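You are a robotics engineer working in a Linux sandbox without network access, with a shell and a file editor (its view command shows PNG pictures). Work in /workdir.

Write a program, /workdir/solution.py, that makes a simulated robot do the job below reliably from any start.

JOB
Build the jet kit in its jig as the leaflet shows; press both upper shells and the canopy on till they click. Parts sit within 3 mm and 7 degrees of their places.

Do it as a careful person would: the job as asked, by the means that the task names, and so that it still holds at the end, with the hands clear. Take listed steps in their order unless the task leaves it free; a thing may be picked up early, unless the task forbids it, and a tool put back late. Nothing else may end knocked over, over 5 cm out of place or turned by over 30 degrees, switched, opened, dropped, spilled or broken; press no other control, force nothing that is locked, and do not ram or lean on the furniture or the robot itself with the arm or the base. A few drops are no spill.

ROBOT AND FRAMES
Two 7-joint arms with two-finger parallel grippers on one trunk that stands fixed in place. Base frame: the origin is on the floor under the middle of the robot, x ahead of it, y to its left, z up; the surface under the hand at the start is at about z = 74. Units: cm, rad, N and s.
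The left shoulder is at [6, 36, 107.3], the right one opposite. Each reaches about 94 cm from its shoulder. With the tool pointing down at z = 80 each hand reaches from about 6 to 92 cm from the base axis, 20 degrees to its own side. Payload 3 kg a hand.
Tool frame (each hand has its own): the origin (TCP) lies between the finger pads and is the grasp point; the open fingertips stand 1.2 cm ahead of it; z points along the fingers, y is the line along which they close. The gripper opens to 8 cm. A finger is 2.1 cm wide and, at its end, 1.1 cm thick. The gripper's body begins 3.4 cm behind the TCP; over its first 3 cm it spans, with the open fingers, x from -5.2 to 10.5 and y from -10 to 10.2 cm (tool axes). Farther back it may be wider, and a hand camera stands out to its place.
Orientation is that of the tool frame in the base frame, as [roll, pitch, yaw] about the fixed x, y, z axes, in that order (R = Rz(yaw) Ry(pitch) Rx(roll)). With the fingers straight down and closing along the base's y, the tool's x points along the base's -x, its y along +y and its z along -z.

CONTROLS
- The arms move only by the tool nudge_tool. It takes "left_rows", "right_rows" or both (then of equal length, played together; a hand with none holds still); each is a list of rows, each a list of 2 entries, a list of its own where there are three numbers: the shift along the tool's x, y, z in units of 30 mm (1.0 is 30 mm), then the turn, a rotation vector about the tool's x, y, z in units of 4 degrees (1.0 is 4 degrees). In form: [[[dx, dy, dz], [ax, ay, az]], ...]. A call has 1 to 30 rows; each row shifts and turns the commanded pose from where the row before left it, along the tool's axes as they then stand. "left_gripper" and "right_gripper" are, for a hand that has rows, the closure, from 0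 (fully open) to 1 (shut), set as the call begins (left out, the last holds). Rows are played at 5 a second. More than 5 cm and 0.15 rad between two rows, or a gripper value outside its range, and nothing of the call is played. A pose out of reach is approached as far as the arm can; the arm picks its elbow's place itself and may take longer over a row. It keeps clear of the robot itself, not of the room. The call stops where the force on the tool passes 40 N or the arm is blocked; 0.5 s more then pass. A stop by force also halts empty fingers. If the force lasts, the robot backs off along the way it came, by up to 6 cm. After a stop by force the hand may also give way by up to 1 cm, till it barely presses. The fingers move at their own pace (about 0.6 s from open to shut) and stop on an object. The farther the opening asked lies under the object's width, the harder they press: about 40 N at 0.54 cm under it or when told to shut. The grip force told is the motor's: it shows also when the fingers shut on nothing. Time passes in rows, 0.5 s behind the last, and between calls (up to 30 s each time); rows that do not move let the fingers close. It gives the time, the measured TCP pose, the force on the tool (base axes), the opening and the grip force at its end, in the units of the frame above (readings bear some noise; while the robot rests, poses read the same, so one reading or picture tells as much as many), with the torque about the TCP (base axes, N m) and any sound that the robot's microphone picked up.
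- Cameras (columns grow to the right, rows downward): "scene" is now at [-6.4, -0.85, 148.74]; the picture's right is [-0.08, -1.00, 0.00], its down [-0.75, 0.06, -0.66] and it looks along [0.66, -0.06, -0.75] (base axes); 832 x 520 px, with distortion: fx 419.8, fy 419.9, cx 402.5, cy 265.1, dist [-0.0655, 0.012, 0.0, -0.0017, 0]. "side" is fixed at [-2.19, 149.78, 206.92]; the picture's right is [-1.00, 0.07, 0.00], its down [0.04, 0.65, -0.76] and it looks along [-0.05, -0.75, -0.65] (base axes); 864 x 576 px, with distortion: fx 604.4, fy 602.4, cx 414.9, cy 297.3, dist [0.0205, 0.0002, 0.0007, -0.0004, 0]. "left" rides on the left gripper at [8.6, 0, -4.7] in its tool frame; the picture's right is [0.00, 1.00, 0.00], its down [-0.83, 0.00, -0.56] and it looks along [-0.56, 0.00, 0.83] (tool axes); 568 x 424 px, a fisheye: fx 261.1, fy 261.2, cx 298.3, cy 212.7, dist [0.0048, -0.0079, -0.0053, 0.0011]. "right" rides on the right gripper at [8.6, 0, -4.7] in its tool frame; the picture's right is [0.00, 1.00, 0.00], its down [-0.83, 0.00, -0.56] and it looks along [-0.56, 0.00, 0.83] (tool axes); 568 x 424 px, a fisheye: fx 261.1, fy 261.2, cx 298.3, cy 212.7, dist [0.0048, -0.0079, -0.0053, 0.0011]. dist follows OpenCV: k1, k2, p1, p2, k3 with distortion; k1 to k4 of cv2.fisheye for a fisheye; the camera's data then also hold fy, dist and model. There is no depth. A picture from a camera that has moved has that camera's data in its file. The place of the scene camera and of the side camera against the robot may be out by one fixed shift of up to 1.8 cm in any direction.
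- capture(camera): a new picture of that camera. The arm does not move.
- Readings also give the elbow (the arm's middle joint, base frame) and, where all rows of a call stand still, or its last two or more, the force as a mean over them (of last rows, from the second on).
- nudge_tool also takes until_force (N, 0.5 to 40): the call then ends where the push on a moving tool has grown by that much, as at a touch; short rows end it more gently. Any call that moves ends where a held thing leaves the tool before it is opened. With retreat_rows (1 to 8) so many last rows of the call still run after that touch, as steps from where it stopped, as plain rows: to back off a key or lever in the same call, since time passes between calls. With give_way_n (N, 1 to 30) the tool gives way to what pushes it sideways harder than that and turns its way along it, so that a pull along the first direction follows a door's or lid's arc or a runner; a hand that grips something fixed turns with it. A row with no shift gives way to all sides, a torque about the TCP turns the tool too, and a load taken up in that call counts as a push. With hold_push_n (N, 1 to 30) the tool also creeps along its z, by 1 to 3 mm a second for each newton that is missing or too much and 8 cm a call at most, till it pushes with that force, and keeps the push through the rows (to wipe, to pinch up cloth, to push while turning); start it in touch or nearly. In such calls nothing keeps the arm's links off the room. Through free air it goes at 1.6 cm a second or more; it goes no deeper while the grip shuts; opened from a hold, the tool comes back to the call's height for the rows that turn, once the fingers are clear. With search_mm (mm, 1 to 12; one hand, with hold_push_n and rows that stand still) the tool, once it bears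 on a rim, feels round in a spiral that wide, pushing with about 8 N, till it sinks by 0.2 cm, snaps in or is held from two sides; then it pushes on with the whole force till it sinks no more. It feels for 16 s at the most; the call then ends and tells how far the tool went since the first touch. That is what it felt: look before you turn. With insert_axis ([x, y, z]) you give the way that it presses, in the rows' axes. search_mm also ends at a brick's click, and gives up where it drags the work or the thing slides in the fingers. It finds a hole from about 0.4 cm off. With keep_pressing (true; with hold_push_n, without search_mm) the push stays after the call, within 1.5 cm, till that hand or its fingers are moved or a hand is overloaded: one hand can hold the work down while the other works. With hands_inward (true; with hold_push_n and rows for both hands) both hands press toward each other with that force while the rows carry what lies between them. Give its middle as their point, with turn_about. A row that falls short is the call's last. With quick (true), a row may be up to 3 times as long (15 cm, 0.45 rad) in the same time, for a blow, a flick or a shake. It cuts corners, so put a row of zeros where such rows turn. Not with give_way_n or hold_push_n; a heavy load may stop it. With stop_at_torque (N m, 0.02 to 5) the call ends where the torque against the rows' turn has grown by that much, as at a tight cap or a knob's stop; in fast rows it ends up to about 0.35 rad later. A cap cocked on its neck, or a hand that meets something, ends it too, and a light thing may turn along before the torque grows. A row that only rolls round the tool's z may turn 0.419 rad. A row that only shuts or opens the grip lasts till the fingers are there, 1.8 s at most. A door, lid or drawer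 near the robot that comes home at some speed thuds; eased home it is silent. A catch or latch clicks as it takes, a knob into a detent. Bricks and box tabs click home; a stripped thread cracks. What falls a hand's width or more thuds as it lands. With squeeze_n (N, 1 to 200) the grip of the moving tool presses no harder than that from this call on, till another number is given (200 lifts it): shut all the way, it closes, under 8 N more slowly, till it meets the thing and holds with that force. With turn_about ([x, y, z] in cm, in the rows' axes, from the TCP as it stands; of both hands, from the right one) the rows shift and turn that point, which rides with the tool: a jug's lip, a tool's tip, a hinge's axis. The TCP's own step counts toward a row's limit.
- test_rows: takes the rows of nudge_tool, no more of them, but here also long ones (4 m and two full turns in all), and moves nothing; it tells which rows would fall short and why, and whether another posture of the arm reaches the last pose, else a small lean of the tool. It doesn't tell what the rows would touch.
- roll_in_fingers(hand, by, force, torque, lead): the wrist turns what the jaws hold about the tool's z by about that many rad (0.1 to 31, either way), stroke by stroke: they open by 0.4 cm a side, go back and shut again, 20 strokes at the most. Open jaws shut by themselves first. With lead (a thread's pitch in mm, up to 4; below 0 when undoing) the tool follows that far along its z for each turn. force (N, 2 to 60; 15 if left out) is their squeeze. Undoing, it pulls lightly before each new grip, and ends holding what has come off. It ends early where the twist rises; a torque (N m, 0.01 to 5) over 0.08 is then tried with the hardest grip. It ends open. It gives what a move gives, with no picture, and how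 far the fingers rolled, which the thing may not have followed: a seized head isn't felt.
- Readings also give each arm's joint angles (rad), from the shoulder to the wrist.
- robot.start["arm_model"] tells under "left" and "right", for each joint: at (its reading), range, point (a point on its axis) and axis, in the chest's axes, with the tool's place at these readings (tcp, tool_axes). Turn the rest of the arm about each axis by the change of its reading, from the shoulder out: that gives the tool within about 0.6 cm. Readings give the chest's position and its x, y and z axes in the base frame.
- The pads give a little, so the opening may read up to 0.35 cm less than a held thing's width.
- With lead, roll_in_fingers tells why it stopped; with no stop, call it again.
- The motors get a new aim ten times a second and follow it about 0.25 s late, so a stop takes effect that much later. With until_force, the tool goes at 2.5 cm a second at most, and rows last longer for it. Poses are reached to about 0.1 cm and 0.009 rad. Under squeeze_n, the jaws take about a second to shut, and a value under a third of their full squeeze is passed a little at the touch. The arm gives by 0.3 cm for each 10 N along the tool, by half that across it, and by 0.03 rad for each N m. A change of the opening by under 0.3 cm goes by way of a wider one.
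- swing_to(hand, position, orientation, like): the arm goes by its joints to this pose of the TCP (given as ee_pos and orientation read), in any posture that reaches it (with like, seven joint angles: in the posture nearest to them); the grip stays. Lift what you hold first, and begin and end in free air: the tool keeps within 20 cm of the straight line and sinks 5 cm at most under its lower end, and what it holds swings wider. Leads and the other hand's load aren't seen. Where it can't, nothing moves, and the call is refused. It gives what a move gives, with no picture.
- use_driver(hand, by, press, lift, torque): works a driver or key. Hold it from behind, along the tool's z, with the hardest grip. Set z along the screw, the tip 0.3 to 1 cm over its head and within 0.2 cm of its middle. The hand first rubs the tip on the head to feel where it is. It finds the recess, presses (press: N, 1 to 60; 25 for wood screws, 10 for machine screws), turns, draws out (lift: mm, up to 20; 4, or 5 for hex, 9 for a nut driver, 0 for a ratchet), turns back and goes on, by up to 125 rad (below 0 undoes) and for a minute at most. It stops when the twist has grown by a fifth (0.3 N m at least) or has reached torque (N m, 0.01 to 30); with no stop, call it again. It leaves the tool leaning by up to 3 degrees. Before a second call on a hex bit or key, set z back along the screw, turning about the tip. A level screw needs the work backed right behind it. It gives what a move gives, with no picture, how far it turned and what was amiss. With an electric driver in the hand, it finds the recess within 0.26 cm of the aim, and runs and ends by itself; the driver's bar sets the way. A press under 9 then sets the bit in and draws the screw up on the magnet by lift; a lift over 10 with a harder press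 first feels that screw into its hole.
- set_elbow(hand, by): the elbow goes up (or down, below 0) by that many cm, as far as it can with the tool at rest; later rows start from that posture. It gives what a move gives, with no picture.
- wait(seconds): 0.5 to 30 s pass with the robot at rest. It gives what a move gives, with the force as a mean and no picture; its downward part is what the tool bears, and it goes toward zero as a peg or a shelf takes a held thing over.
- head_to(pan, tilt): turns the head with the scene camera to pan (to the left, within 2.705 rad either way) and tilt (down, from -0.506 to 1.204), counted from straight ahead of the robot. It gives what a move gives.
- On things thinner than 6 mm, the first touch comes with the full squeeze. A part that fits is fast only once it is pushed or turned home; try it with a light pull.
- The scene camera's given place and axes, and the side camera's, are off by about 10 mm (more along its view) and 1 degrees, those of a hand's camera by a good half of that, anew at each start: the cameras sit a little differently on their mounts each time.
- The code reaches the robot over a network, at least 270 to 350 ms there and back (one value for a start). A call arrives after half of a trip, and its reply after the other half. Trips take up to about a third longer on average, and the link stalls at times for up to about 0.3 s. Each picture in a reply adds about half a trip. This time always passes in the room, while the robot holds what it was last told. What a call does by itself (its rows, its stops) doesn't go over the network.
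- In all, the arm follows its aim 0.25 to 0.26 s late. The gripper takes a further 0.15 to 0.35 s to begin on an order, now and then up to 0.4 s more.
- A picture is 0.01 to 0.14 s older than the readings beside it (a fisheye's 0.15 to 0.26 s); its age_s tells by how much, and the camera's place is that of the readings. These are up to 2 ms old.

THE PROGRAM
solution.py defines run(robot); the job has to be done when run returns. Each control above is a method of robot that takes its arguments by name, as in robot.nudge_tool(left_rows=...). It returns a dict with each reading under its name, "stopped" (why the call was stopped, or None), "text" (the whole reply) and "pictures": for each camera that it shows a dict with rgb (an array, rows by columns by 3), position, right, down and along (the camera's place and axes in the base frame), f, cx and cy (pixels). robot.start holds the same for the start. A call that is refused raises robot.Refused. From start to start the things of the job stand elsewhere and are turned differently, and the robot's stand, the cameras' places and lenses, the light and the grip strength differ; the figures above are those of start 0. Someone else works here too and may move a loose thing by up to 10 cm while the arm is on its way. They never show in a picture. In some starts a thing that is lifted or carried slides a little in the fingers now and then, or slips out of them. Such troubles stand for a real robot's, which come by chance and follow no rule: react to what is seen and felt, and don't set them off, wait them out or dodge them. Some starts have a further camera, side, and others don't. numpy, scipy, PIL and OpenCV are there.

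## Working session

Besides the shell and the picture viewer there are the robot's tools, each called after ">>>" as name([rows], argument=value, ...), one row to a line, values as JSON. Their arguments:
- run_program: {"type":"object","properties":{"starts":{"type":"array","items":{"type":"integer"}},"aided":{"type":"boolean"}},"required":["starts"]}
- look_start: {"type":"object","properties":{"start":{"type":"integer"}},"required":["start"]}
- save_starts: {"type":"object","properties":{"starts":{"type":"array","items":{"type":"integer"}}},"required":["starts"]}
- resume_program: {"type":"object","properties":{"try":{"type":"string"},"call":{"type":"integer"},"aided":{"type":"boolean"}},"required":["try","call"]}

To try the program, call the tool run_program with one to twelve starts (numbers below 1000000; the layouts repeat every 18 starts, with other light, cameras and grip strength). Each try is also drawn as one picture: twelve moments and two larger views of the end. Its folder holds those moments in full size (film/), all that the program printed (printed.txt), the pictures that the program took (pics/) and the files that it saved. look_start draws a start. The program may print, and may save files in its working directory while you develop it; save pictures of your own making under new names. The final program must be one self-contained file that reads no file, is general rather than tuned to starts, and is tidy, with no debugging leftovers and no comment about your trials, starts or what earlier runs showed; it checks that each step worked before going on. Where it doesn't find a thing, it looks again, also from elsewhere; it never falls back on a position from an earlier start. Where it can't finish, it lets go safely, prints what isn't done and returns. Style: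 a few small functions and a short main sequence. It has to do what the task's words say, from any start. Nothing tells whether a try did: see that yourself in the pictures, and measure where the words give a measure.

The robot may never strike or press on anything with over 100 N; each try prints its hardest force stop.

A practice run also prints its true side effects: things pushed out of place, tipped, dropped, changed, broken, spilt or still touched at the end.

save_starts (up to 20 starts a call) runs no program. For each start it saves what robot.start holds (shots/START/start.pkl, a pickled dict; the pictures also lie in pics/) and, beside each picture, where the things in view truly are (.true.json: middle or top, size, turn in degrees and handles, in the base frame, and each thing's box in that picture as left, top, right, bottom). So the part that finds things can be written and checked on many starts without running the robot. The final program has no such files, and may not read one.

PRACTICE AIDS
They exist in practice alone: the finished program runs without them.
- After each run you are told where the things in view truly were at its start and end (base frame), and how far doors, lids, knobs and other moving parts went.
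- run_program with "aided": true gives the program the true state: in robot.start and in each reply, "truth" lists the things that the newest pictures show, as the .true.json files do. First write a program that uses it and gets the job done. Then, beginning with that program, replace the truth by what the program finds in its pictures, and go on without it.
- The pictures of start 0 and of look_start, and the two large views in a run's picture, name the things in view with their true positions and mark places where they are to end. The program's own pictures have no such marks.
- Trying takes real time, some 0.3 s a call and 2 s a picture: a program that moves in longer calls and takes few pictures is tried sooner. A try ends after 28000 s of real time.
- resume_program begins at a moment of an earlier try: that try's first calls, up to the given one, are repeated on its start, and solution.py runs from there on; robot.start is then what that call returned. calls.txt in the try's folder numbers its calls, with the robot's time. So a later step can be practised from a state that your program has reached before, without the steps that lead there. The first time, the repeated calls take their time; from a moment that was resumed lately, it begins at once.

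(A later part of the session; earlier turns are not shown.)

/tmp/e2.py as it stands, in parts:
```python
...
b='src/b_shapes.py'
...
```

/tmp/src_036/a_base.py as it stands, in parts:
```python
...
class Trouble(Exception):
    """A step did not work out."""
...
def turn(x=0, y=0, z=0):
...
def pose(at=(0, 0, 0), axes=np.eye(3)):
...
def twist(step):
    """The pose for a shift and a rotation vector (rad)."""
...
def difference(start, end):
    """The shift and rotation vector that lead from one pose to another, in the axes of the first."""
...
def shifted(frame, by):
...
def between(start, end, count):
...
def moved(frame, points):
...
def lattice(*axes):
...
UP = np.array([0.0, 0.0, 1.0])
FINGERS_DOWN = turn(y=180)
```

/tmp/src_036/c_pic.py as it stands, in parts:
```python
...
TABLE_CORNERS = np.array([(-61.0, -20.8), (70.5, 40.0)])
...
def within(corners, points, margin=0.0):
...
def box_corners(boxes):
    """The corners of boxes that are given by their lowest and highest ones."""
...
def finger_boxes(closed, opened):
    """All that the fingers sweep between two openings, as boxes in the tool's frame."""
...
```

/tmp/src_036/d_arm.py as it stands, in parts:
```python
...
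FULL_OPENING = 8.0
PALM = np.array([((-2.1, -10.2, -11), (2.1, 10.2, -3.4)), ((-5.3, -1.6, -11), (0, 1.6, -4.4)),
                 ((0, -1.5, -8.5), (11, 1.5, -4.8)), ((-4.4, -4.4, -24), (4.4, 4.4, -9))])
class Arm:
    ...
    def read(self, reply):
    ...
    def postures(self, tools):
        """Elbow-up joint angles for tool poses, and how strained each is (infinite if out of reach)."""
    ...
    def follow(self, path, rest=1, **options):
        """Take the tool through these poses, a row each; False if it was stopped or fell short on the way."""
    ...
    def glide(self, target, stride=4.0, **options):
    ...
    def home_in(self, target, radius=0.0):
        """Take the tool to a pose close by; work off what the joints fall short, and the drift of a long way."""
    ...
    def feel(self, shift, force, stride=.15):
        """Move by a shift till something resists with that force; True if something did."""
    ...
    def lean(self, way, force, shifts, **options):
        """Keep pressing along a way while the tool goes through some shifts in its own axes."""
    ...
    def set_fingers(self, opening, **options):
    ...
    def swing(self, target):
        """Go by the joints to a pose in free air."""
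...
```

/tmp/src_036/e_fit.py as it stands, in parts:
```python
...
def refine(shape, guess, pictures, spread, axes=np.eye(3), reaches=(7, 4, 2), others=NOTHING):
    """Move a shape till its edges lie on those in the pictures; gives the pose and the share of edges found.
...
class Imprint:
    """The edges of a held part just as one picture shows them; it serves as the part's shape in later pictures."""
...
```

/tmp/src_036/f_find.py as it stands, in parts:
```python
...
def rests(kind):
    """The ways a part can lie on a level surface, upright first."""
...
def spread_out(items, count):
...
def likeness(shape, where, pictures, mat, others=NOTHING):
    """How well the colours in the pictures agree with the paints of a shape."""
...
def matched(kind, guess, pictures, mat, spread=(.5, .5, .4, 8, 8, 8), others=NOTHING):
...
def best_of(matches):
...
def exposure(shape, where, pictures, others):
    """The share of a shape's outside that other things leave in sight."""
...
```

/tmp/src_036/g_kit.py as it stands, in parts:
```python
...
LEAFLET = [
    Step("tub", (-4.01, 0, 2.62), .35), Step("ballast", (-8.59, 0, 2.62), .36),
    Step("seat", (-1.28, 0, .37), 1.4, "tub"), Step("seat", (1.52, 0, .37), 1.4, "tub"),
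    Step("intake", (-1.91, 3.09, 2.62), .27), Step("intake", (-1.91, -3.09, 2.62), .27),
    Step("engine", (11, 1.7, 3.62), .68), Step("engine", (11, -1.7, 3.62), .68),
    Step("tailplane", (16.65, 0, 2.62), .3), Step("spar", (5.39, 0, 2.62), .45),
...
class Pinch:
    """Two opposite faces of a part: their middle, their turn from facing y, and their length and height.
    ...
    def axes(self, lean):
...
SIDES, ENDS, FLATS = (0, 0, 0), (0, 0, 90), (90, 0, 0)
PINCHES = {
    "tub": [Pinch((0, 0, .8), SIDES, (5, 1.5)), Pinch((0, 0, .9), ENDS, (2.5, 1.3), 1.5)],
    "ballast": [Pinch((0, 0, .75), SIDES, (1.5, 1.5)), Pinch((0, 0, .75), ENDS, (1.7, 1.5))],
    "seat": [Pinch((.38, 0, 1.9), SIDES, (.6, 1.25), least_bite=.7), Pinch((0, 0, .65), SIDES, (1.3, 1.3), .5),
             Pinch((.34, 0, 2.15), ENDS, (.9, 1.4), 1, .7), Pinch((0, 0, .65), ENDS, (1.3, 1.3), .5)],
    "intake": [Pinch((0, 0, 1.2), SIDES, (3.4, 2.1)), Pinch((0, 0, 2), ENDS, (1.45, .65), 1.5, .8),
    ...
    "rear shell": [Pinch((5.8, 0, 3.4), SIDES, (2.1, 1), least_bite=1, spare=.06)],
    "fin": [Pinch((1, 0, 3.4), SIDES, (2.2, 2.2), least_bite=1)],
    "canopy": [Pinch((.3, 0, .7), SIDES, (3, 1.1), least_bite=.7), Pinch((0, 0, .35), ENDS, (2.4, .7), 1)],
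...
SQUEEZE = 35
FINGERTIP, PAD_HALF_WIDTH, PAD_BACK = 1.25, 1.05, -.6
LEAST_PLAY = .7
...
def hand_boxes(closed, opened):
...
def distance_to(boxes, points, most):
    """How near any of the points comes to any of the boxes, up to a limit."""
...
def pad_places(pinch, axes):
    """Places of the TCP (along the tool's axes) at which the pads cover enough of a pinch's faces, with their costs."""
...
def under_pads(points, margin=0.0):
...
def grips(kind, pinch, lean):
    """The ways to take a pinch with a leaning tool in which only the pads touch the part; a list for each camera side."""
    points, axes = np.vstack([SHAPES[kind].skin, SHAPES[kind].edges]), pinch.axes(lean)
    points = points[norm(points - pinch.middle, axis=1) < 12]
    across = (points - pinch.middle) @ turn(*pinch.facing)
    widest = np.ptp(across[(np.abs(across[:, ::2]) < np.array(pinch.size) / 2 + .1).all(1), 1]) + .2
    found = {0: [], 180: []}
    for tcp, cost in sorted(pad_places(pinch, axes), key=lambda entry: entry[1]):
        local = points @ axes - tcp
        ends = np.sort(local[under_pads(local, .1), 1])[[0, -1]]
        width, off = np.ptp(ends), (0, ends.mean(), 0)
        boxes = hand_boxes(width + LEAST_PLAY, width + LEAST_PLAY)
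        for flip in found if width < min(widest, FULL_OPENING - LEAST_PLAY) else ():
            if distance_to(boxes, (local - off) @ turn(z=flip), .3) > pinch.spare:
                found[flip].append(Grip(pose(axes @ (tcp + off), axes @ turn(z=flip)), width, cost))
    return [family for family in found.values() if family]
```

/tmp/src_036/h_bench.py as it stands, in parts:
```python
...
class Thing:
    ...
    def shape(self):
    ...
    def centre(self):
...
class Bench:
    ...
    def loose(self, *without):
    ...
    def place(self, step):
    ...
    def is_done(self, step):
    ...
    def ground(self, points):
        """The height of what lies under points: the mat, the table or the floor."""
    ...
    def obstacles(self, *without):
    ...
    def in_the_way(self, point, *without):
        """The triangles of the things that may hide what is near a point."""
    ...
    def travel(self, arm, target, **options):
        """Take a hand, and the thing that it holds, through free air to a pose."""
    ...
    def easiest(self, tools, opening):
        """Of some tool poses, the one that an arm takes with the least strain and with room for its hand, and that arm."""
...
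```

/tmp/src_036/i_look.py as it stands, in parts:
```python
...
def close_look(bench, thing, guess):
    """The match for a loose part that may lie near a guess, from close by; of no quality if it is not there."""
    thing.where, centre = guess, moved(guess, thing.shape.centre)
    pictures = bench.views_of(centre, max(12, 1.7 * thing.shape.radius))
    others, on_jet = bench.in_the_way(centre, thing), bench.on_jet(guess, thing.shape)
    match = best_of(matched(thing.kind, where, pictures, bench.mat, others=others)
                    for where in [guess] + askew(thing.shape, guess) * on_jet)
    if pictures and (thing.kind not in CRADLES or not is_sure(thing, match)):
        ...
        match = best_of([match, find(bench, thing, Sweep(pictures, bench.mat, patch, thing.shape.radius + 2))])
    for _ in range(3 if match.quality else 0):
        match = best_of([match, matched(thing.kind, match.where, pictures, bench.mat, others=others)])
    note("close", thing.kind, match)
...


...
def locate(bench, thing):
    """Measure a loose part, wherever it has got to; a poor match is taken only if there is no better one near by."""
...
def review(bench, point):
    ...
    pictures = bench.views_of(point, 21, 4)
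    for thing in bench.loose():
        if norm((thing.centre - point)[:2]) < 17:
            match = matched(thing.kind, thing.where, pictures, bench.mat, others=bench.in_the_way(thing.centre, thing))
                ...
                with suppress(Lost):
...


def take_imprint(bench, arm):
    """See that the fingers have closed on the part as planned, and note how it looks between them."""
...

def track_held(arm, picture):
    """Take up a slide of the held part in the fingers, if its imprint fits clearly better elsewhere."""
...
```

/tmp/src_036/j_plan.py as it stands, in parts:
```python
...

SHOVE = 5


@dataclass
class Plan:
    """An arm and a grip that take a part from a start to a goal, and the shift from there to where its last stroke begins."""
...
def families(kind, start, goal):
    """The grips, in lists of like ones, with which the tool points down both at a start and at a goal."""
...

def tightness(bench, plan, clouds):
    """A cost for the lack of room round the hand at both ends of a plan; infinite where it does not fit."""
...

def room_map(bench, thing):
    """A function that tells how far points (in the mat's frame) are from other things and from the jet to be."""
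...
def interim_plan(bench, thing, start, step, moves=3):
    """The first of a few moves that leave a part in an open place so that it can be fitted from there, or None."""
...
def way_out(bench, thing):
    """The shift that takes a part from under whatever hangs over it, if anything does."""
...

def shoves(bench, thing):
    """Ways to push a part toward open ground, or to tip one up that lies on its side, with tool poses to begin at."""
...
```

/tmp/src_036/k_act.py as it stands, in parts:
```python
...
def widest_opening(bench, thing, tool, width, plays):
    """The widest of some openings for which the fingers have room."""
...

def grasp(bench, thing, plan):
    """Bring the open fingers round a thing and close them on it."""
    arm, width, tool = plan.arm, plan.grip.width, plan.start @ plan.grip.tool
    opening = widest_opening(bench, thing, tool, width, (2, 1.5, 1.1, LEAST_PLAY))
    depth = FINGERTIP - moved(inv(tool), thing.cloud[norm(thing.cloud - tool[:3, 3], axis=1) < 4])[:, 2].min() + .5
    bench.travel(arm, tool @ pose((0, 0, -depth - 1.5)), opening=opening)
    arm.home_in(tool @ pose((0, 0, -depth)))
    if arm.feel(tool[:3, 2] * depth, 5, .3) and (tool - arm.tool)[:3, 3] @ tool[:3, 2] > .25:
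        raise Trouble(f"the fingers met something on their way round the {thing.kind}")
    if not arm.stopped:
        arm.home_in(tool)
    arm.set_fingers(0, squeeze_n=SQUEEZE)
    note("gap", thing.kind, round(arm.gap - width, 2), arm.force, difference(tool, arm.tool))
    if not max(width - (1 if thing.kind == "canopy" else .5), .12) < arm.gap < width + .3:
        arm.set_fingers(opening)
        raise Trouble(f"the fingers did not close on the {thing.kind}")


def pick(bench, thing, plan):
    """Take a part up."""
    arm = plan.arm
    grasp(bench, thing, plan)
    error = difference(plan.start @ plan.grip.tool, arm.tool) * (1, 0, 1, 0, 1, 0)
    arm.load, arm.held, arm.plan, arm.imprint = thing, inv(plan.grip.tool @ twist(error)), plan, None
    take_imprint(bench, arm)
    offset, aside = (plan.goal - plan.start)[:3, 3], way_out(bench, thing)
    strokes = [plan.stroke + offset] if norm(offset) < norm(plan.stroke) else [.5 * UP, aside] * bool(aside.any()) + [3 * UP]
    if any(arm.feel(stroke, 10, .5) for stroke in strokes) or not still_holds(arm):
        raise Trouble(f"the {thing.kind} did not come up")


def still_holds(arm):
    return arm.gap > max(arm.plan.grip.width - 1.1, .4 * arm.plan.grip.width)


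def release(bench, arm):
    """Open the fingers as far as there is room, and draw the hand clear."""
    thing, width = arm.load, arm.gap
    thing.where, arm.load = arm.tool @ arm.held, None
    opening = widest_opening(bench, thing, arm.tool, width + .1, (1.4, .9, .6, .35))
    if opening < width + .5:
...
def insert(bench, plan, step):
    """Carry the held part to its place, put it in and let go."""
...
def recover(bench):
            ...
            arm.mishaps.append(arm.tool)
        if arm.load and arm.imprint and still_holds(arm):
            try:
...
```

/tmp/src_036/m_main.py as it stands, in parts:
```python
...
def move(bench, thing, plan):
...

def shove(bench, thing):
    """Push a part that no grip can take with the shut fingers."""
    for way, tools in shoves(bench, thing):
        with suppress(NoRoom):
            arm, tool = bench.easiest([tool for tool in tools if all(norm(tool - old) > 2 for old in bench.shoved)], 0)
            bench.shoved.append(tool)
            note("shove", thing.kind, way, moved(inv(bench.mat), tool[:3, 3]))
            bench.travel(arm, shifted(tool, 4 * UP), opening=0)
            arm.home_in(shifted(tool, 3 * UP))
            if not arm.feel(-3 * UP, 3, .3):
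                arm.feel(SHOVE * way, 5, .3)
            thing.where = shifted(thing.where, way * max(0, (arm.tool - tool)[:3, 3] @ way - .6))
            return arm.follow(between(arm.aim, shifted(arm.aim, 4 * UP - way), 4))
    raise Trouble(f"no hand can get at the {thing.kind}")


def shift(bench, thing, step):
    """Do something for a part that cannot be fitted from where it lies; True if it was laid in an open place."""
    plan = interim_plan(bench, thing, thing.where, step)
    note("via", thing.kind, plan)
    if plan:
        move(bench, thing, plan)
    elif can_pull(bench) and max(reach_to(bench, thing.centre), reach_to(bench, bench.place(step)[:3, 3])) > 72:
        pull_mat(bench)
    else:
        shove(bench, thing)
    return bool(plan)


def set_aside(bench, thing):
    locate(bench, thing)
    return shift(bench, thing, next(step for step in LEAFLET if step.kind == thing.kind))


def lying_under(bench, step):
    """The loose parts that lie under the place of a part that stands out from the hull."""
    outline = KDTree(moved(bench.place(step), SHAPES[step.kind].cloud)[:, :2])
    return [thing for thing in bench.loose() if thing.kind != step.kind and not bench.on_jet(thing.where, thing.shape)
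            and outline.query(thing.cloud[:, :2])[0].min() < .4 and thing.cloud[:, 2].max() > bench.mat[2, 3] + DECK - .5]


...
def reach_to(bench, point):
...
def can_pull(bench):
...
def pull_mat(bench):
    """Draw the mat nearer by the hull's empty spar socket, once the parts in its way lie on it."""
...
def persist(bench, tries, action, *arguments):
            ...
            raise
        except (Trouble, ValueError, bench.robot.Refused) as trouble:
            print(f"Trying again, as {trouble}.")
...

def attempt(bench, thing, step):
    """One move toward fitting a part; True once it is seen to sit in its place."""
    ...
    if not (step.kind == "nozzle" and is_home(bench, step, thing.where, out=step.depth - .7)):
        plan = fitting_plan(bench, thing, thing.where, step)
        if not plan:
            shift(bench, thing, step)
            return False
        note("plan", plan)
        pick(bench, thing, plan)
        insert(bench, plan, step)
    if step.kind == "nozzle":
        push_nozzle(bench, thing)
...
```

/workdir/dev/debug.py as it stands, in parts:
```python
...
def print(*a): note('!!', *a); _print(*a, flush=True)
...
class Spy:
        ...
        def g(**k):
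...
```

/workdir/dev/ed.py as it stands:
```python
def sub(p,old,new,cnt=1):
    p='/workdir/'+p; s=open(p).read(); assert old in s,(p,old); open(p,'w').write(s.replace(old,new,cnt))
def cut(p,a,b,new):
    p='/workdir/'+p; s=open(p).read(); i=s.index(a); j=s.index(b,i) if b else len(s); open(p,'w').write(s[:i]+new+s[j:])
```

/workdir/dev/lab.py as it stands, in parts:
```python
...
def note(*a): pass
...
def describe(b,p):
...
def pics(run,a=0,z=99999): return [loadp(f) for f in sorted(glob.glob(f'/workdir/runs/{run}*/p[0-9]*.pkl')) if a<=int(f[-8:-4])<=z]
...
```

```bash
cd /workdir && cat > /tmp/e1.py <<'E'
exec(open('/workdir/dev/ed.py').read())
sub('src/g_kit.py','''    "fin": [Pinch((1, 0, 3.4), SIDES, (2.2, 2.2), least_bite=1)],''','''    "fin": [Pinch((1, 0, 3.4), SIDES, (2.2, 2.2), least_bite=1), Pinch((0, 0, -.4), ENDS, (.34, .9), 1, .22, .1)],''')
sub('src/g_kit.py','''        local = points @ axes - tcp
        ends = np.sort(local[under_pads(local, .1), 1])[[0, -1]]
        width, off = np.ptp(ends), (0, ends.mean(), 0)
''','''        local = points @ axes - tcp
        touched = local[under_pads(local, .1), 1]
        if len(touched) < 4:
            continue
        width, off = np.ptp(touched), (0, (touched.min() + touched.max()) / 2, 0)
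''')
cut('src/j_plan.py','def tightness','def room_map','''def reachable_plans(bench, thing, start, goal, stroke):
    """The ways to take a thing from one pose to another in one grip that the arms can reach, the easiest first."""
    choices, plans = list(families(thing.kind, start, goal)), []
    for arm in bench.arms if choices else ():
        stations = [Plan(arm, family[0], begin, goal, stroke).stations() for begin, family, _ in choices]
        strains = arm.postures(np.reshape(stations, (-1, 4, 4)))[1].reshape(len(choices), -1).max(1)
        plans += [Plan(arm, grip, begin, goal, stroke, strain + leaning + grip.cost)
                  for strain, (begin, family, leaning) in zip(strains, choices) if strain < np.inf for grip in family]
    return sorted(plans, key=lambda plan: plan.cost)


def clouds_round(bench, thing, *poses):
    """The obstacles round a thing in each pose; the nozzles stand so close that a finger on one may graze the other."""
    cloud = bench.obstacles(thing, *(other for other in bench.parts if other.step and other.kind == thing.kind == "nozzle"))
    offsets = [cloud - moved(where, PINCHES[thing.kind][0].middle) for where in poses]
    return [cloud[(norm(offset, axis=1) < 20) & (offset[:, 2] > -2.5 - norm(offset, axis=1) / 3)] for offset in offsets]


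def is_workable(bench, plan, clouds, most=np.inf):
    """Add a cost for the lack of room round the hand at both ends of a plan; True if it fits and stays under a cost."""
    (taken, left, begun, *_), width = plan.stations(), plan.grip.width
    for tool, cloud, play, least in ((left, clouds[1], 0, .08), (taken, clouds[0], LEAST_PLAY, .12), (begun, clouds[1], 0, .1),
                                     (left, clouds[1], LEAST_PLAY, 0)):
        room = bench.room(tool, hand_boxes(width, width + play), cloud, .6)
        plan.cost += .2 / (room + .05) - .2 / .65
        if room < least or plan.cost >= most:
            return False
    return np.isfinite(plan.arm.postures(plan.stations())[1]).all()


def best_plan(bench, thing, start, goal, stroke=UP):
    """The easiest way to take a thing from one pose to another in one grip, or None."""
    clouds, best, least = clouds_round(bench, thing, start, goal), None, np.inf
    for plan in reachable_plans(bench, thing, start, goal, stroke):
        if plan.cost < least and is_workable(bench, plan, clouds, least):
            best, least = plan, plan.cost
    return best


def last_stroke(bench, step):
    return -bench.place(step)[:3, :3] @ step.way * (step.depth + 1)


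def fitting_plan(bench, thing, start, step):
    return best_plan(bench, thing, start, bench.place(step), last_stroke(bench, step))


def varied_plans(bench, thing, start, goal, stroke=UP):
    """Workable plans whose grips differ clearly."""
    clouds, found = clouds_round(bench, thing, start, goal), {}
    for plan in reachable_plans(bench, thing, start, goal, stroke):
        key = (plan.arm, *(plan.grip.tool[:3] * (1, 1, 3, 1)).round().ravel())
        if key not in found and is_workable(bench, plan, clouds):
            found[key] = plan
    return list(found.values())


@cache
def clear_of(grip, other):
    """Whether a hand in one grip keeps clear of a hand in another grip of the same part."""
    own, others = (np.concatenate([finger_boxes(g.width, g.width + 2 * LEAST_PLAY), PALM + [[-.6], [.6]]]) for g in (grip, other))
    points = own[:, :1] + np.diff(own, axis=1) * lattice(*[np.linspace(0, 1, 5)] * 3).reshape(-1, 3)
    return distance_to(others, moved(inv(other.tool) @ grip.tool, points.reshape(-1, 3)), .4) > .3


def meeting_place(bench, thing, giver, taker):
    """A pose of a part in the air in which the arms of two plans both hold it with ease, or None."""
    spot, cloud = (min(bench.mat[0, 3], 58), 0, bench.mat[2, 3] + 17), bench.obstacles(thing)
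    frames = np.array([pose(spot, turn(y=180 - lean, z=heading) @ turn(z=spin)) for lean in (45, 70, 90)
                       for heading in range(0, 360, 30) for spin in range(0, 360, 30)]) @ inv(giver.grip.tool)
    costs = np.zeros(len(frames))
    for plan in (giver, taker):
        tools = frames @ plan.grip.tool
        inward = -tools[:, 1, 2] * np.sign(plan.arm.shoulder[1])
        costs += np.where((inward > .3) & (tools[:, 2, 2] < .15), tools[:, 2, 2] - inward, np.inf)
        for back in (0, STANDOFF):
            costs[costs < np.inf] += plan.arm.postures(tools[costs < np.inf] @ pose((0, 0, -back)))[1]
    return next((frames[i] for i in costs.argsort() if costs[i] < np.inf and all(
        bench.room(frames[i] @ plan.grip.tool, hand_boxes(0, FULL_OPENING), cloud, 3) > 2 for plan in (giver, taker))), None)


def relay_plans(bench, thing, step):
    """Plans for one hand to take a part up and for the other to take it over in the air and fit it, or None."""
    start, goal = thing.where, bench.place(step)
    givers = varied_plans(bench, thing, start, shifted(start, 8 * UP))
    takers = varied_plans(bench, thing, shifted(goal, 12 * UP), goal, last_stroke(bench, step)) if givers else []
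    pairs = [(giver, taker) for giver in givers for taker in takers
             if giver.arm is not taker.arm and giver.grip.tool[:3, 2] @ taker.grip.tool[:3, 2] < .2]
    for giver, taker in sorted(pairs, key=lambda pair: pair[0].cost + pair[1].cost)[:6000]:
        if clear_of(giver.grip, taker.grip) and clear_of(taker.grip, giver.grip):
            meeting = meeting_place(bench, thing, giver, taker)
            if meeting is not None:
                giver.goal = meeting
                return giver, taker
    return None


''')
sub('src/j_plan.py','SHOVE = 5\n','SHOVE = 5\nSTANDOFF = 18\n')
cut('src/j_plan.py','def shoves',None,'''def open_ways(bench, thing):
    """The level ways in which a part can slide, those with the least in the way and the most room at the end first."""
    others, points, costs = KDTree(bench.obstacles(thing)), thing.cloud + .35 * UP, {}
    for heading in range(0, 360, 20):
        way = turn(z=heading)[:, 0]
        if within(TABLE_CORNERS, moved(inv(bench.table), thing.centre + SHOVE * way), 6):
            distances = others.query(points + np.arange(.5, SHOVE + .1, .5)[:, None, None] * way, distance_upper_bound=4)[0]
            costs[heading] = (distances < .2).sum() / 10 - min(distances[-1].min(), 3) - np.minimum(distances[-1], 4).mean()
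    return [turn(z=heading)[:, 0] for heading in sorted(costs, key=costs.get) if costs[heading] < min(costs.values()) + 5]


def shoves(bench, thing):
    """Ways to get a part onto open ground, or to tip one up that lies on its side, and tool poses behind it or on its top."""
    cloud, points, ways = bench.obstacles(thing), thing.cloud, open_ways(bench, thing)
    low, high = points[:, 2].min() + .2, max(points[:, 2].min() + .2, points[:, 2].max() - .8)
    on_side, offsets = abs(thing.where[2, 2]) < .5 and high > low + 1.5, points - thing.centre

    def tools(spots, way):
        heading = np.degrees(np.arctan2(way[1], way[0]))
        poses = [pose(spot + FINGERTIP * UP, turn(z=heading + yaw) @ FINGERS_DOWN) for spot in spots for yaw in range(0, 360, 90)]
        return [tool for tool in poses
                if all(bench.room(shifted(tool, far * way), hand_boxes(0, 0), cloud, .3) > .1 for far in (SHOVE / 2, SHOVE))]

    for way in sorted(ways, key=lambda way: on_side * way @ thing.where[:3, 2]):
        behind = thing.centre + way * ((offsets[np.abs(offsets @ np.cross(UP, way)) < 1.9] @ way).min() - PAD_HALF_WIDTH - .7)
        for level in (high,) if on_side else (low, high):
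            yield way, tools([np.r_[behind[:2], level]], way), False
        for far in (0, .25, .5) if not on_side else ():
            spot = points[norm((offsets - far * (offsets @ way).max() * way)[:, :2], axis=1).argmin()]
            top = points[norm((points - spot)[:, :2], axis=1) < 1.3, 2].max()
            yield way, tools([np.r_[spot[:2], top]], way), True
''')

cut('src/m_main.py','def shove','def lying_under','''def shove(bench, thing):
    """Move a part that no grip can take with the shut fingers: push it from behind, or press on it and draw it along."""
    for way, tools, on_top in shoves(bench, thing):
        with suppress(NoRoom):
            arm, tool = bench.easiest([tool for tool in tools if all(norm((tool - old)[:3, 3]) > .8 for old in bench.shoved)], 0)
            bench.shoved.append(tool)
            note("shove", thing.kind, on_top, way, moved(inv(bench.mat), tool[:3, 3]))
            bench.travel(arm, shifted(tool, 4 * UP), opening=0)
            arm.home_in(shifted(tool, 3 * UP))
            touched = arm.feel(-(3 + on_top) * UP, 3, .3)
            if on_top and touched:
                arm.lean(-UP, 3, np.linspace(0, SHOVE, 17)[1:, None] * (way @ arm.tool[:3, :3]), until_force=7)
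            elif not on_top and not touched:
                arm.feel(SHOVE * way, 5, .3)
            note("shoved", touched, (arm.tool - tool)[:3, 3], arm.force)
            thing.where = shifted(thing.where, way * max(0, (arm.tool - tool)[:3, 3] @ way - .6))
            return arm.follow(between(arm.aim, shifted(arm.aim, 4 * UP - way * (not on_top)), 4))
    raise Trouble(f"no hand can get at the {thing.kind}")


def make_way(bench, thing, step):
    """Do something for a part that no hand can take to a good place: draw the mat nearer, or shove the part."""
    if can_pull(bench) and max(reach_to(bench, thing.centre), reach_to(bench, bench.place(step)[:3, 3])) > 72:
        pull_mat(bench)
    else:
        shove(bench, thing)


def set_aside(bench, thing):
    """Lay a part in an open place; False if it could only be helped on a little."""
    locate(bench, thing)
    step = next(step for step in LEAFLET if step.kind == thing.kind)
    if plan := interim_plan(bench, thing, thing.where, step):
        move(bench, thing, plan)
    else:
        make_way(bench, thing, step)
    return bool(plan)


''')
sub('src/m_main.py','''        plan = fitting_plan(bench, thing, thing.where, step)
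        if not plan:
            shift(bench, thing, step)
            return False
        note("plan", plan)
        pick(bench, thing, plan)
        insert(bench, plan, step)
''','''        plan = take_up(bench, thing, step)
        if not plan:
            return False
        insert(bench, plan, step)
''')
sub('src/m_main.py','''def attempt(bench''','''def take_up(bench, thing, step):
    """Get a part into a hand that can fit it, and give that hand's plan; None if the part could only be helped on a little."""
    if plan := fitting_plan(bench, thing, thing.where, step):
        note("plan", plan)
        pick(bench, thing, plan)
    elif interim := interim_plan(bench, thing, thing.where, step):
        note("via", thing.kind, interim)
        move(bench, thing, interim)
    elif relay := relay_plans(bench, thing, step):
        note("relay", thing.kind, *relay)
        first, plan = relay
        pick(bench, thing, first)
        hand_over(bench, first.arm, plan)
    else:
        make_way(bench, thing, step)
    return plan


def attempt(bench''')
sub('src/m_main.py','except (Trouble, ValueError, bench.robot.Refused) as trouble:','except (Trouble, ValueError, LookupError, bench.robot.Refused) as trouble:')

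cut('src/k_act.py','def grasp(bench','def still_holds','''def grasp(bench, thing, plan):
    """Bring the open fingers round a thing and close them on it."""
    arm, width, tool = plan.arm, plan.grip.width, plan.start @ plan.grip.tool
    opening = widest_opening(bench, thing, tool, width, (2, 1.5, 1.1, LEAST_PLAY))
    depth = FINGERTIP - moved(inv(tool), thing.cloud[norm(thing.cloud - tool[:3, 3], axis=1) < 4])[:, 2].min() + .5
    bench.travel(arm, tool @ pose((0, 0, -depth - 1.5)), opening=opening)
    close_on(bench, arm, thing, tool, width, depth)


def close_on(bench, arm, thing, tool, width, depth):
    """Feel the open fingers in to a pose from some way back, right down to the ground if that is near, and close them."""
    opening, tips = arm.gap, moved(tool, box_corners(finger_boxes(width, width)))
    arm.home_in(tool @ pose((0, 0, -depth)))
    if arm.feel(tool[:3, 2] * depth, 5, .3) and (tool - arm.tool)[:3, 3] @ tool[:3, 2] > .25:
        raise Trouble(f"the fingers met something on their way round the {thing.kind}")
    if not arm.stopped:
        arm.home_in(tool)
        if (tips[..., 2] - bench.ground(tips)).min() < .3 and thing.cloud[:, 2].max() < bench.mat[2, 3] + 1.6 and width > 2:
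            arm.feel(-.5 * UP, 2, .05)
    arm.set_fingers(0, squeeze_n=SQUEEZE)
    note("gap", thing.kind, round(arm.gap - width, 2), arm.force, difference(tool, arm.tool))
    if not max(width - (1 if thing.kind == "canopy" else .5), .12) < arm.gap < width + .3:
        arm.set_fingers(opening)
        raise Trouble(f"the fingers did not close on the {thing.kind}")


def take_load(arm, thing, plan, start):
    """Note that a hand has closed on a part in some pose, which the pads have set straight between them."""
    error = difference(start @ plan.grip.tool, arm.tool) * (1, 0, 1, 0, 1, 0)
    arm.load, arm.held, arm.plan, arm.imprint = thing, inv(plan.grip.tool @ twist(error)), plan, None


def pick(bench, thing, plan):
    """Take a part up."""
    arm = plan.arm
    grasp(bench, thing, plan)
    take_load(arm, thing, plan, plan.start)
    seen = take_imprint(bench, arm)
    offset, aside = (plan.goal - plan.start)[:3, 3], way_out(bench, thing)
    strokes = [plan.stroke + offset] if norm(offset) < norm(plan.stroke) else [.5 * UP, aside] * bool(aside.any()) + [3 * UP]
    if any(arm.feel(stroke, 10, .5) for stroke in strokes) or not still_holds(arm):
        raise Trouble(f"the {thing.kind} did not come up")
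    if not (seen or take_imprint(bench, arm, 0)):
        raise Trouble(f"the {thing.kind} does not sit in the fingers as it should")


def hand_over(bench, giver, plan):
    """Pass the part that one hand holds to the other, in the grip of that one's plan."""
    thing, taker, back = giver.load, plan.arm, pose((0, 0, -STANDOFF))
    bench.travel(giver, giver.plan.goal @ inv(giver.held))
    track_held(giver, giver.picture())
    if not taker.swing(thing.where @ plan.grip.tool @ back):
        raise Trouble("the hands cannot meet")
    try:
        taker.glide(thing.where @ plan.grip.tool @ pose((0, 0, -7)), 2, opening=plan.grip.width + 2 * LEAST_PLAY)
        thing.where, support = refine(thing.shape, thing.where, [giver.picture(), taker.picture()], (.15, .15, .15, 3, 3, 3))
        note("meet", support, difference(giver.tool @ giver.held, thing.where))
        close_on(bench, taker, thing, thing.where @ plan.grip.tool, plan.grip.width, 5)
        take_load(taker, thing, plan, thing.where)
        giver.load, plan.start = None, plan.goal
    finally:
        empty = taker if giver.load else giver
        empty.set_fingers(empty.gap + 2 * LEAST_PLAY * bool(taker.load))
        empty.follow(between(empty.aim, empty.aim @ back, 12))
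        empty.swing(empty.parking)
    if not (still_holds(taker) and take_imprint(bench, taker, 0)):
        raise Trouble(f"the {thing.kind} was not handed over well")


''')
sub('src/k_act.py','if arm.load and arm.imprint and still_holds(arm):','if arm.load and still_holds(arm):')
cut('src/i_look.py','def take_imprint','def track_held','''def take_imprint(bench, arm, least_exposure=.8):
    """Note how the held part looks between the fingers; False if it is hidden, or does not show as it should."""
    thing, picture = arm.load, arm.picture()
    where = picture.tool @ arm.held
    arm.imprint = Imprint(thing.shape, where, picture)
    in_sight = exposure(thing.shape, where, [picture], bench.in_the_way(thing.centre, thing))
    note("held", thing.kind, in_sight, arm.imprint.support, likeness(thing.shape, arm.imprint.seen, [picture], bench.mat), difference(arm.held, inv(picture.tool) @ arm.imprint.seen))
    return in_sight >= least_exposure and arm.imprint.support > .2 and likeness(thing.shape, arm.imprint.seen, [picture], bench.mat) > .04


''')
sub('src/i_look.py','''    for _ in range(3 if match.quality else 0):
''','''    if match.quality:
        upturned = match.where @ pose(thing.shape.centre, turn(x=180)) @ pose(-thing.shape.centre)
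        match = best_of([match, matched(thing.kind, upturned, pictures, bench.mat, others=others)])
    for _ in range(3 if match.quality else 0):
''')
sub('src/i_look.py','''    for thing in bench.loose():
        if norm((thing.centre - point)[:2]) < 17:''','''    for thing in sorted(bench.loose(), key=lambda thing: -thing.shape.radius):
        if norm((thing.centre - point)[:2]) < 17:''')
E
python3 /tmp/e1.py && cat > /tmp/t8.py <<'E'
exec(open('/workdir/dev/lab.py').read())
C=[('113',1180,1196,'canopy'),('119',960,1009,'canopy'),('113',2120,2150,'starboard wing'),('123',1740,1766,'port wing'),('110',790,803,'engine'),
('111',780,800,'fin'),('113',420,470,'fin'),('113',1090,1119,'fin'),('123',450,473,'fin'),('123',770,789,'fin')]
for r,a,z,k in C:
    P=pics('036_start'+r,a,z); b=P[-1].bench
    for a in b.arms: a.mishaps=[]
    ts=[t for t in b.parts if t.kind==k and t.where is not None and not t.step]
    t=min(ts,key=lambda t:norm((t.centre-P[-1].eye)[:2]))
    step=next(s for s in LEAFLET if s.kind==k and not b.is_done(s))
    t0=time.time(); p=interim_plan(b,t,t.where,step); t1=time.time(); rl=relay_plans(b,t,step); t2=time.time()
    sh=None
    for way,tools,top in shoves(b,t):
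        try: arm,tool=b.easiest(tools,0); sh=(top,b.mat[:3,:3].T@way,moved(inv(b.mat),tool[:3,3])); break
        except NoRoom: pass
    print(r,k,p and describe(b,p),f'{t1-t0:.0f}s',rl and [describe(b,q) for q in rl],f'{t2-t1:.0f}s',sh,f'{time.time()-t2:.0f}s',flush=True)
E
python3 /tmp/t8.py
```

```text
113 canopy None 4s None 5s (False, array([-0., -1.,  0.]), array([-13.3 ,   3.94,   3.86])) 0s
119 canopy None 9s ['l w3.2 c1.0 lean2/90', 'r w3.2 c1.7 lean6/6'] 3s (False, array([-0.64,  0.77,  0.  ]), array([-18.37,  -1.25,   1.35])) 1s
113 starboard wing None 3s None 2s (False, array([-0.87, -0.5 ,  0.  ]), array([31.68, 17.85,  1.59])) 0s
123 port wing None 3s None 2s (False, array([ 0.34, -0.94,  0.  ]), array([21.63, 11.04,  3.75])) 1s
110 engine None 3s None 6s None 1s
111 fin None 0s None 0s (False, array([ 0.64, -0.77,  0.  ]), array([25.07,  4.65,  1.45])) 1s
113 fin None 0s None 0s (False, array([-0.64,  0.77,  0.  ]), array([27.36,  1.21,  1.47])) 0s
113 fin None 0s None 0s (False, array([ 0.98, -0.17,  0.  ]), array([ 39.57, -10.24,   1.52])) 0s
123 fin None 0s None 0s (True, array([-0., -1.,  0.]), array([28.72,  0.67,  2.76])) 1s
123 fin None 0s None 0s (False, array([ 0.64, -0.77,  0.  ]), array([27.56,  3.89,  1.48])) 1s
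```

```bash
cd /workdir && cat > /tmp/t9.py <<'E'
exec(open('/workdir/dev/lab.py').read())
p=PINCHES['fin'][1]
for lean in (84,90,96,270):
    print(lean,[(t.round(2).tolist(),round(c,2)) for t,c in pad_places(p,p.axes(lean))],[[(g.tool[:3,3],g.width) for g in f] for f in grips('fin',p,lean)])
P=pics('036_start110',790,803); b=P[-1].bench; t=[t for t in b.parts if t.kind=='engine' and not t.step][0]
print(moved(inv(b.mat),t.centre),[b.mat[:3,:3].T@w for w in open_ways(b,t)])
for way,tools,top in shoves(b,t): print(top,len(tools),[round(b.room(x,hand_boxes(0,0),b.obstacles(),.3),2) for x in tools])
E
python3 /tmp/t9.py
```

```text
84 [([-0.4, 0.0, -1.2], np.float64(2.21)), ([-0.4, 0.0, -0.95], np.float64(1.6)), ([-0.4, 0.0, -0.65], np.float64(1.6)), ([-0.4, 0.0, -0.25], np.float64(1.6))] [[(array([ 0.  ,  0.99, -0.3 ]), np.float64(3.1)), (array([ 0.  ,  0.69, -0.33]), np.float64(3.1)), (array([ 0.  ,  0.29, -0.37]), np.float64(3.1)), (array([ 0.  ,  1.24, -0.27]), np.float64(3.1))], [(array([ 0.  ,  0.99, -0.3 ]), np.float64(3.1)), (array([ 0.  ,  0.69, -0.33]), np.float64(3.1)), (array([ 0.  ,  0.29, -0.37]), np.float64(3.1)), (array([ 0.  ,  1.24, -0.27]), np.float64(3.1))]]
90 [([-0.4, 0.0, -1.2], np.float64(1.98)), ([-0.4, 0.0, -0.95], np.float64(1.6)), ([-0.4, 0.0, -0.65], np.float64(1.6)), ([-0.4, 0.0, -0.25], np.float64(1.6))] [[(array([ 0.  ,  0.95, -0.4 ]), np.float64(3.1)), (array([ 0.  ,  0.65, -0.4 ]), np.float64(3.1)), (array([ 0.  ,  0.25, -0.4 ]), np.float64(3.1)), (array([ 0. ,  1.2, -0.4]), np.float64(3.1))], [(array([ 0.  ,  0.95, -0.4 ]), np.float64(3.1)), (array([ 0.  ,  0.65, -0.4 ]), np.float64(3.1)), (array([ 0.  ,  0.25, -0.4 ]), np.float64(3.1)), (array([ 0. ,  1.2, -0.4]), np.float64(3.1))]]
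96 [([-0.4, 0.0, -1.29], np.float64(2.21)), ([-0.4, 0.0, -1.04], np.float64(1.6)), ([-0.4, 0.0, -0.74], np.float64(1.6)), ([-0.4, 0.0, -0.34], np.float64(1.6))] [[(array([ 0.  ,  0.99, -0.5 ]), np.float64(3.1)), (array([ 0.  ,  0.69, -0.47]), np.float64(3.1)), (array([ 0.  ,  0.29, -0.43]), np.float64(3.1)), (array([ 0.  ,  1.24, -0.53]), np.float64(3.1))], [(array([ 0.  ,  0.99, -0.5 ]), np.float64(3.1)), (array([ 0.  ,  0.69, -0.47]), np.float64(3.1)), (array([ 0.  ,  0.29, -0.43]), np.float64(3.1)), (array([ 0.  ,  1.24, -0.53]), np.float64(3.1))]]
270 [([0.4, 0.0, -1.2], np.float64(1.98)), ([0.4, 0.0, -0.95], np.float64(1.6)), ([0.4, 0.0, -0.65], np.float64(1.6)), ([0.4, 0.0, -0.25], np.float64(1.6))] [[(array([-0.  , -0.95, -0.4 ]), np.float64(3.1)), (array([-0.  , -0.65, -0.4 ]), np.float64(3.1)), (array([-0.  , -0.25, -0.4 ]), np.float64(3.1)), (array([-0. , -1.2, -0.4]), np.float64(3.1))], [(array([-0.  , -0.95, -0.4 ]), np.float64(3.1)), (array([-0.  , -0.65, -0.4 ]), np.float64(3.1)), (array([-0.  , -0.25, -0.4 ]), np.float64(3.1)), (array([-0. , -1.2, -0.4]), np.float64(3.1))]]
[18.2  -5.12  1.  ] [array([ 0.98, -0.17,  0.  ]), array([ 0.87, -0.5 ,  0.  ]), array([-0.87, -0.5 ,  0.  ]), array([-0.64, -0.77,  0.  ]), array([ 0.64, -0.77,  0.  ])]
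False 0 []
False 0 []
True 4 [np.float64(0.0), np.float64(0.0), np.float64(0.0), np.float64(0.0)]
True 4 [np.float64(0.0), np.float64(0.0), np.float64(0.0), np.float64(0.0)]
True 4 [np.float64(0.0), np.float64(0.0), np.float64(0.0), np.float64(0.0)]
False 0 []
False 0 []
True 4 [np.float64(0.0), np.float64(0.0), np.float64(0.0), np.float64(0.0)]
True 4 [np.float64(0.0), np.float64(0.0), np.float64(0.0), np.float64(0.0)]
True 4 [np.float64(0.0), np.float64(0.0), np.float64(0.0), np.float64(0.0)]
False 0 []
False 0 []
True 4 [np.float64(0.0), np.float64(0.0), np.float64(0.0), np.float64(0.0)]
True 4 [np.float64(0.0), np.float64(0.0), np.float64(0.0), np.float64(0.0)]
True 4 [np.float64(0.0), np.float64(0.0), np.float64(0.0), np.float64(0.0)]
False 0 []
False 0 []
True 4 [np.float64(0.0), np.float64(0.0), np.float64(0.0), np.float64(0.0)]
True 4 [np.float64(0.0), np.float64(0.0), np.float64(0.0), np.float64(0.0)]
True 4 [np.float64(0.0), np.float64(0.03), np.float64(0.0), np.float64(0.03)]
False 0 []
False 0 []
True 4 [np.float64(0.0), np.float64(0.0), np.float64(0.0), np.float64(0.0)]
True 4 [np.float64(0.0), np.float64(0.0), np.float64(0.0), np.float64(0.0)]
True 4 [np.float64(0.0), np.float64(0.0), np.float64(0.0), np.float64(0.0)]
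```

```bash
cd /workdir && cat > /tmp/e2.py <<'E'
exec(open('/workdir/dev/ed.py').read())
cut('src/j_plan.py','def shoves',None,'''def shoves(bench, thing):
    """Ways to get a part onto open ground, or to tip one up that lies on its side, and tool poses behind it or on its top."""
    cloud, points, ways = bench.obstacles(thing), thing.cloud, open_ways(bench, thing)
    low, high = points[:, 2].min() + .2, max(points[:, 2].min() + .2, points[:, 2].max() - .8)
    on_side, offsets = abs(thing.where[2, 2]) < .5 and high > low + 1.5, points - thing.centre
    tops = points[np.unique(offsets[:, :2] // .7, axis=0, return_index=True)[1]]
    tops[:, 2] = [points[norm((points - top)[:, :2], axis=1) < 1.3, 2].max() for top in tops]
    tops = spread_out(tops[norm((tops - thing.centre)[:, :2], axis=1).argsort()[:80]], 40 * (not on_side))

    def tools(spot, heading, way):
        poses = [pose(spot + FINGERTIP * UP, turn(z=heading + yaw) @ FINGERS_DOWN) for yaw in range(0, 360, 90)]
        return [tool for tool in poses
                if all(bench.room(shifted(tool, far * way), hand_boxes(0, 0), cloud, .3) > .1 for far in (0, SHOVE / 2, SHOVE))]

    for way in sorted(ways, key=lambda way: on_side * way @ thing.where[:3, 2]):
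        behind = thing.centre + way * ((offsets[np.abs(offsets @ np.cross(UP, way)) < 1.9] @ way).min() - PAD_HALF_WIDTH - .7)
        for level in (high,) if on_side else (low, high):
            yield way, tools(np.r_[behind[:2], level], np.degrees(np.arctan2(way[1], way[0])), way), False
        for top in tops:
            yield way, tools(top, 0, way), True
''')
E
python3 /tmp/e2.py; cat > /tmp/t9.py <<'E'
exec(open('/workdir/dev/lab.py').read())
P=pics('036_start111',780,800); b=P[-1].bench; t=min([t for t in b.parts if t.kind=='fin'],key=lambda t:t.centre[2]); step=LEAFLET[12]
s=t.where; g=shifted(s,8*UP); R=reachable_plans(b,t,s,g,UP); C=clouds_round(b,t,s,g); print(len(R), moved(inv(b.mat),t.cloud)[:,2].min())
for p in R[:12]: print(describe(b,p),p.grip.tool[:3,3],b.room(p.stations()[0],hand_boxes(3.1,3.8),C[0],.6),b.room(p.stations()[0],hand_boxes(3.1,3.8),C[0][:0],.6))
goal=b.place(step); print(len(varied_plans(b,t,shifted(goal,12*UP),goal,last_stroke(b,step))))
E
python3 /tmp/t9.py
```

```text
140 9.922479056001521e-05
l w3.1 c1.6 lean2/2 [-0.   -0.95 -0.4 ] 0 0
l w3.1 c1.6 lean2/2 [-0.   -0.65 -0.4 ] 0 0
l w3.1 c1.6 lean2/2 [-0.   -0.25 -0.4 ] 0 0
l w3.1 c1.6 lean2/2 [-0.   -0.95 -0.4 ] 0 0
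l w3.1 c1.6 lean2/2 [-0.   -0.65 -0.4 ] 0 0
l w3.1 c1.6 lean2/2 [-0.   -0.25 -0.4 ] 0 0
l w3.1 c1.6 lean4/4 [-0.   -0.99 -0.3 ] 0 0
l w3.1 c1.6 lean4/4 [-0.   -0.69 -0.33] 0 0
l w3.1 c1.6 lean4/4 [-0.   -0.29 -0.37] 0 0
l w3.1 c1.6 lean4/4 [-0.   -0.99 -0.3 ] 0 0
l w3.1 c1.6 lean4/4 [-0.   -0.69 -0.33] 0 0
l w3.1 c1.6 lean4/4 [-0.   -0.29 -0.37] 0 0
145
```

```bash
cd /workdir && sed -i 's/for p in R\[:12\]/for p in [p for p in R if abs(p.grip.tool[1,3])>1.1][:14]/' /tmp/t9.py && cat >> /tmp/t9.py <<'E'
G=varied_plans(b,t,s,g); T=varied_plans(b,t,shifted(goal,12*UP),goal,last_stroke(b,step)); print(len(G))
for a in G[:4]:
    print(describe(b,a),a.grip.tool[:3,0],sum(clear_of(a.grip,q.grip) and clear_of(q.grip,a.grip) for q in T), sum(a.grip.tool[:3,2]@q.grip.tool[:3,2]<.2 for q in T))
E
python3 /tmp/t9.py
```

```text
140 9.922479056001521e-05
l w3.1 c2.0 lean2/2 [-0.  -1.2 -0.4] 0.0 0.15351254684213872
l w3.1 c2.0 lean2/2 [-0.  -1.2 -0.4] 0.0 0.15351254684213872
r w3.1 c2.0 lean2/2 [-0.  -1.2 -0.4] 0.0 0.15351254684213872
l w3.1 c2.2 lean4/4 [-0.   -1.24 -0.27] 0.0 0.15708250784047267
l w3.1 c2.2 lean4/4 [-0.   -1.24 -0.27] 0.0 0.15708250784047267
r w3.1 c2.2 lean4/4 [-0.   -1.24 -0.27] 0.0 0.15708250784047267
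l w3.1 c2.2 lean8/8 [-0.   -1.24 -0.53] 0.0 0.09011582477825357
l w3.1 c2.2 lean8/8 [-0.   -1.24 -0.53] 0.0 0.09011582477825357
r w3.1 c2.2 lean8/8 [-0.   -1.24 -0.53] 0.0 0.09011582477825357
r w3.1 c2.6 lean10/10 [-0.   -1.26 -0.13] 0.0 0.09113799815732364
l w3.1 c2.6 lean10/10 [-0.   -1.26 -0.13] 0.0 0.09113799815732364
l w3.1 c2.6 lean10/10 [-0.   -1.26 -0.13] 0.0 0.09113799815732364
l w3.1 c2.6 lean14/14 [-0.   -1.26 -0.67] 0.0 0.024716735071750692
l w3.1 c2.6 lean14/14 [-0.   -1.26 -0.67] 0.0 0.024716735071750692
145
0
```

```bash
cd /workdir && cat > /tmp/e3.py <<'E'
exec(open('/workdir/dev/ed.py').read())
cut('src/j_plan.py','def open_ways','def shoves','''def open_ways(bench, thing):
    """Level ways in which a part can slide; first those that meet least and end where a hand has room for it."""
    cloud, points, found = bench.obstacles(thing), thing.cloud + .35 * UP, []
    others, tall = KDTree(cloud), KDTree(cloud[cloud[:, 2] > bench.mat[2, 3] + 4])
    for way in (turn(z=heading)[:, 0] for heading in range(0, 360, 20)):
        if within(TABLE_CORNERS, moved(inv(bench.table), thing.centre + SHOVE * way), 6):
            distances = others.query(points + np.arange(.5, SHOVE + .1, .5)[:, None, None] * way, distance_upper_bound=3)[0]
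            room = min(distances[-1].min(), 3) + min(tall.query(thing.centre + SHOVE * way)[0], 14) / 4
            found.append(((distances < .2).sum() / 10 - room, way))
    found = [(cost - 3 * bool(best_plan(bench, thing, end := shifted(thing.where, SHOVE * way), shifted(end, 8 * UP))), way)
             for cost, way in sorted(found, key=lambda entry: entry[0])[:9] if cost < min(cost for cost, _ in found) + 6]
    return [way for _, way in sorted(found, key=lambda entry: entry[0])]


''')
E
python3 /tmp/e3.py; cat > /tmp/t8.py <<'E'
exec(open('/workdir/dev/lab.py').read())
C=[('113',1180,1196,'canopy'),('113',2120,2150,'starboard wing'),('123',1740,1766,'port wing'),('110',790,803,'engine'),
('111',780,800,'fin'),('113',420,470,'fin'),('113',1090,1119,'fin'),('123',450,473,'fin'),('123',770,789,'fin')]
for r,a,z,k in C:
    P=pics('036_start'+r,a,z); b=P[-1].bench
    for a in b.arms: a.mishaps=[]
    ts=[t for t in b.parts if t.kind==k and t.where is not None and not t.step]
    t=min(ts,key=lambda t:norm((t.centre-P[-1].eye)[:2]))
    step=next(s for s in LEAFLET if s.kind==k and not b.is_done(s))
    for it in range(4):
        t0=time.time(); p=fitting_plan(b,t,t.where,step) or interim_plan(b,t,t.where,step); rl=None if p else relay_plans(b,t,step); sh=None
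        if not(p or rl):
          for way,tools,top in shoves(b,t):
            try: arm,tool=b.easiest(tools,0); sh=(top,b.mat[:3,:3].T@way,moved(inv(b.mat),tool[:3,3])); break
            except NoRoom: pass
        print(r,k,moved(inv(b.mat),t.centre),p and describe(b,p),rl and [describe(b,q) for q in rl],sh,f'{time.time()-t0:.0f}s',flush=True)
        if not sh: break
        t.where=shifted(t.where,5*way); rest=max(rests(k),key=lambda r:r[2,:3]@t.where[2,:3]); c=t.centre
        t.where=pose(c,Rotation.align_vectors([UP],[t.where[:3,:3]@rest[2,:3]])[0].as_matrix())@pose(-c)@t.where; t.where=shifted(t.where,UP*(b.ground(c)-t.cloud[:,2].min()))
E
python3 /tmp/t8.py
```

```text
113 canopy [-13.3   -1.39   1.99] None None (False, array([-0., -1.,  0.]), array([-13.3 ,   3.94,   3.86])) 16s
113 canopy [-13.3   -6.39   0.87] None None (False, array([ 0.64, -0.77,  0.  ]), array([-16.58,  -2.48,   1.45])) 25s
113 canopy [-10.09 -10.22   0.87] l w3.1 c1.4 lean0/0 None None 1s
113 starboard wing [25.42 14.25  1.39] None None (False, array([-0.87,  0.5 ,  0.  ]), array([29.66, 11.8 ,  3.71])) 29s
113 starboard wing [21.09 16.76  0.41] r w6.4 c1.4 lean6/6 None None 2s
123 port wing [24.44  3.24  1.38] None None (False, array([ 0.34, -0.94,  0.  ]), array([21.63, 11.04,  3.75])) 18s
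123 port wing [26.13 -1.46  0.41] None None (True, array([ 0.98, -0.18,  0.  ]), array([28.98, -0.91,  1.9 ])) 57s
123 port wing [31.05 -2.35  0.41] l w6.2 c1.4 lean12/11 None None 4s
110 engine [18.2  -5.12  1.  ] None None None 23s
111 fin [27.34  1.94  0.25] None None (False, array([ 0.87, -0.5 ,  0.  ]), array([23.98,  3.88,  1.45])) 7s
111 fin [31.66 -0.57  0.25] None None (False, array([ 0.64, -0.77,  0.  ]), array([29.4 ,  2.14,  1.45])) 9s
111 fin [34.87 -4.4   0.25] None ['l w3.1 c2.0 lean2/45', 'r w0.4 c0.5 lean0/0'] None 34s
113 fin [24.61  4.49  0.23] None None (False, array([-0.87,  0.5 ,  0.  ]), array([28.13,  2.45,  1.47])) 7s
113 fin [20.28  7.    0.25] None None None 13s
113 fin [ 44.77 -11.16   0.63] None None (False, array([ 0.98, -0.17,  0.  ]), array([ 39.57, -10.24,   1.52])) 1s
113 fin [ 49.69 -12.03  -0.75] None None (True, array([ 0.87, -0.5 ,  0.  ]), array([ 49.92, -13.75,   0.72])) 2s
113 fin [ 54.02 -14.54  -0.75] None ['r w3.1 c2.0 lean2/45', 'l w0.4 c0.5 lean0/0'] None 31s
123 fin [28.79  0.75  0.99] None None (True, array([-0., -1.,  0.]), array([29.6 ,  1.37,  3.02])) 3s
123 fin [28.79 -4.25  0.25] None ['l w3.1 c2.0 lean2/45', 'r w0.4 c0.5 lean0/0'] None 30s
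123 fin [29.98  1.    0.25] None None (True, array([ 0.34, -0.94,  0.  ]), array([29.81,  2.67,  1.7 ])) 4s
123 fin [31.68 -3.7   0.25] None ['l w3.1 c2.0 lean2/45', 'r w0.4 c0.5 lean0/0'] None 32s
```

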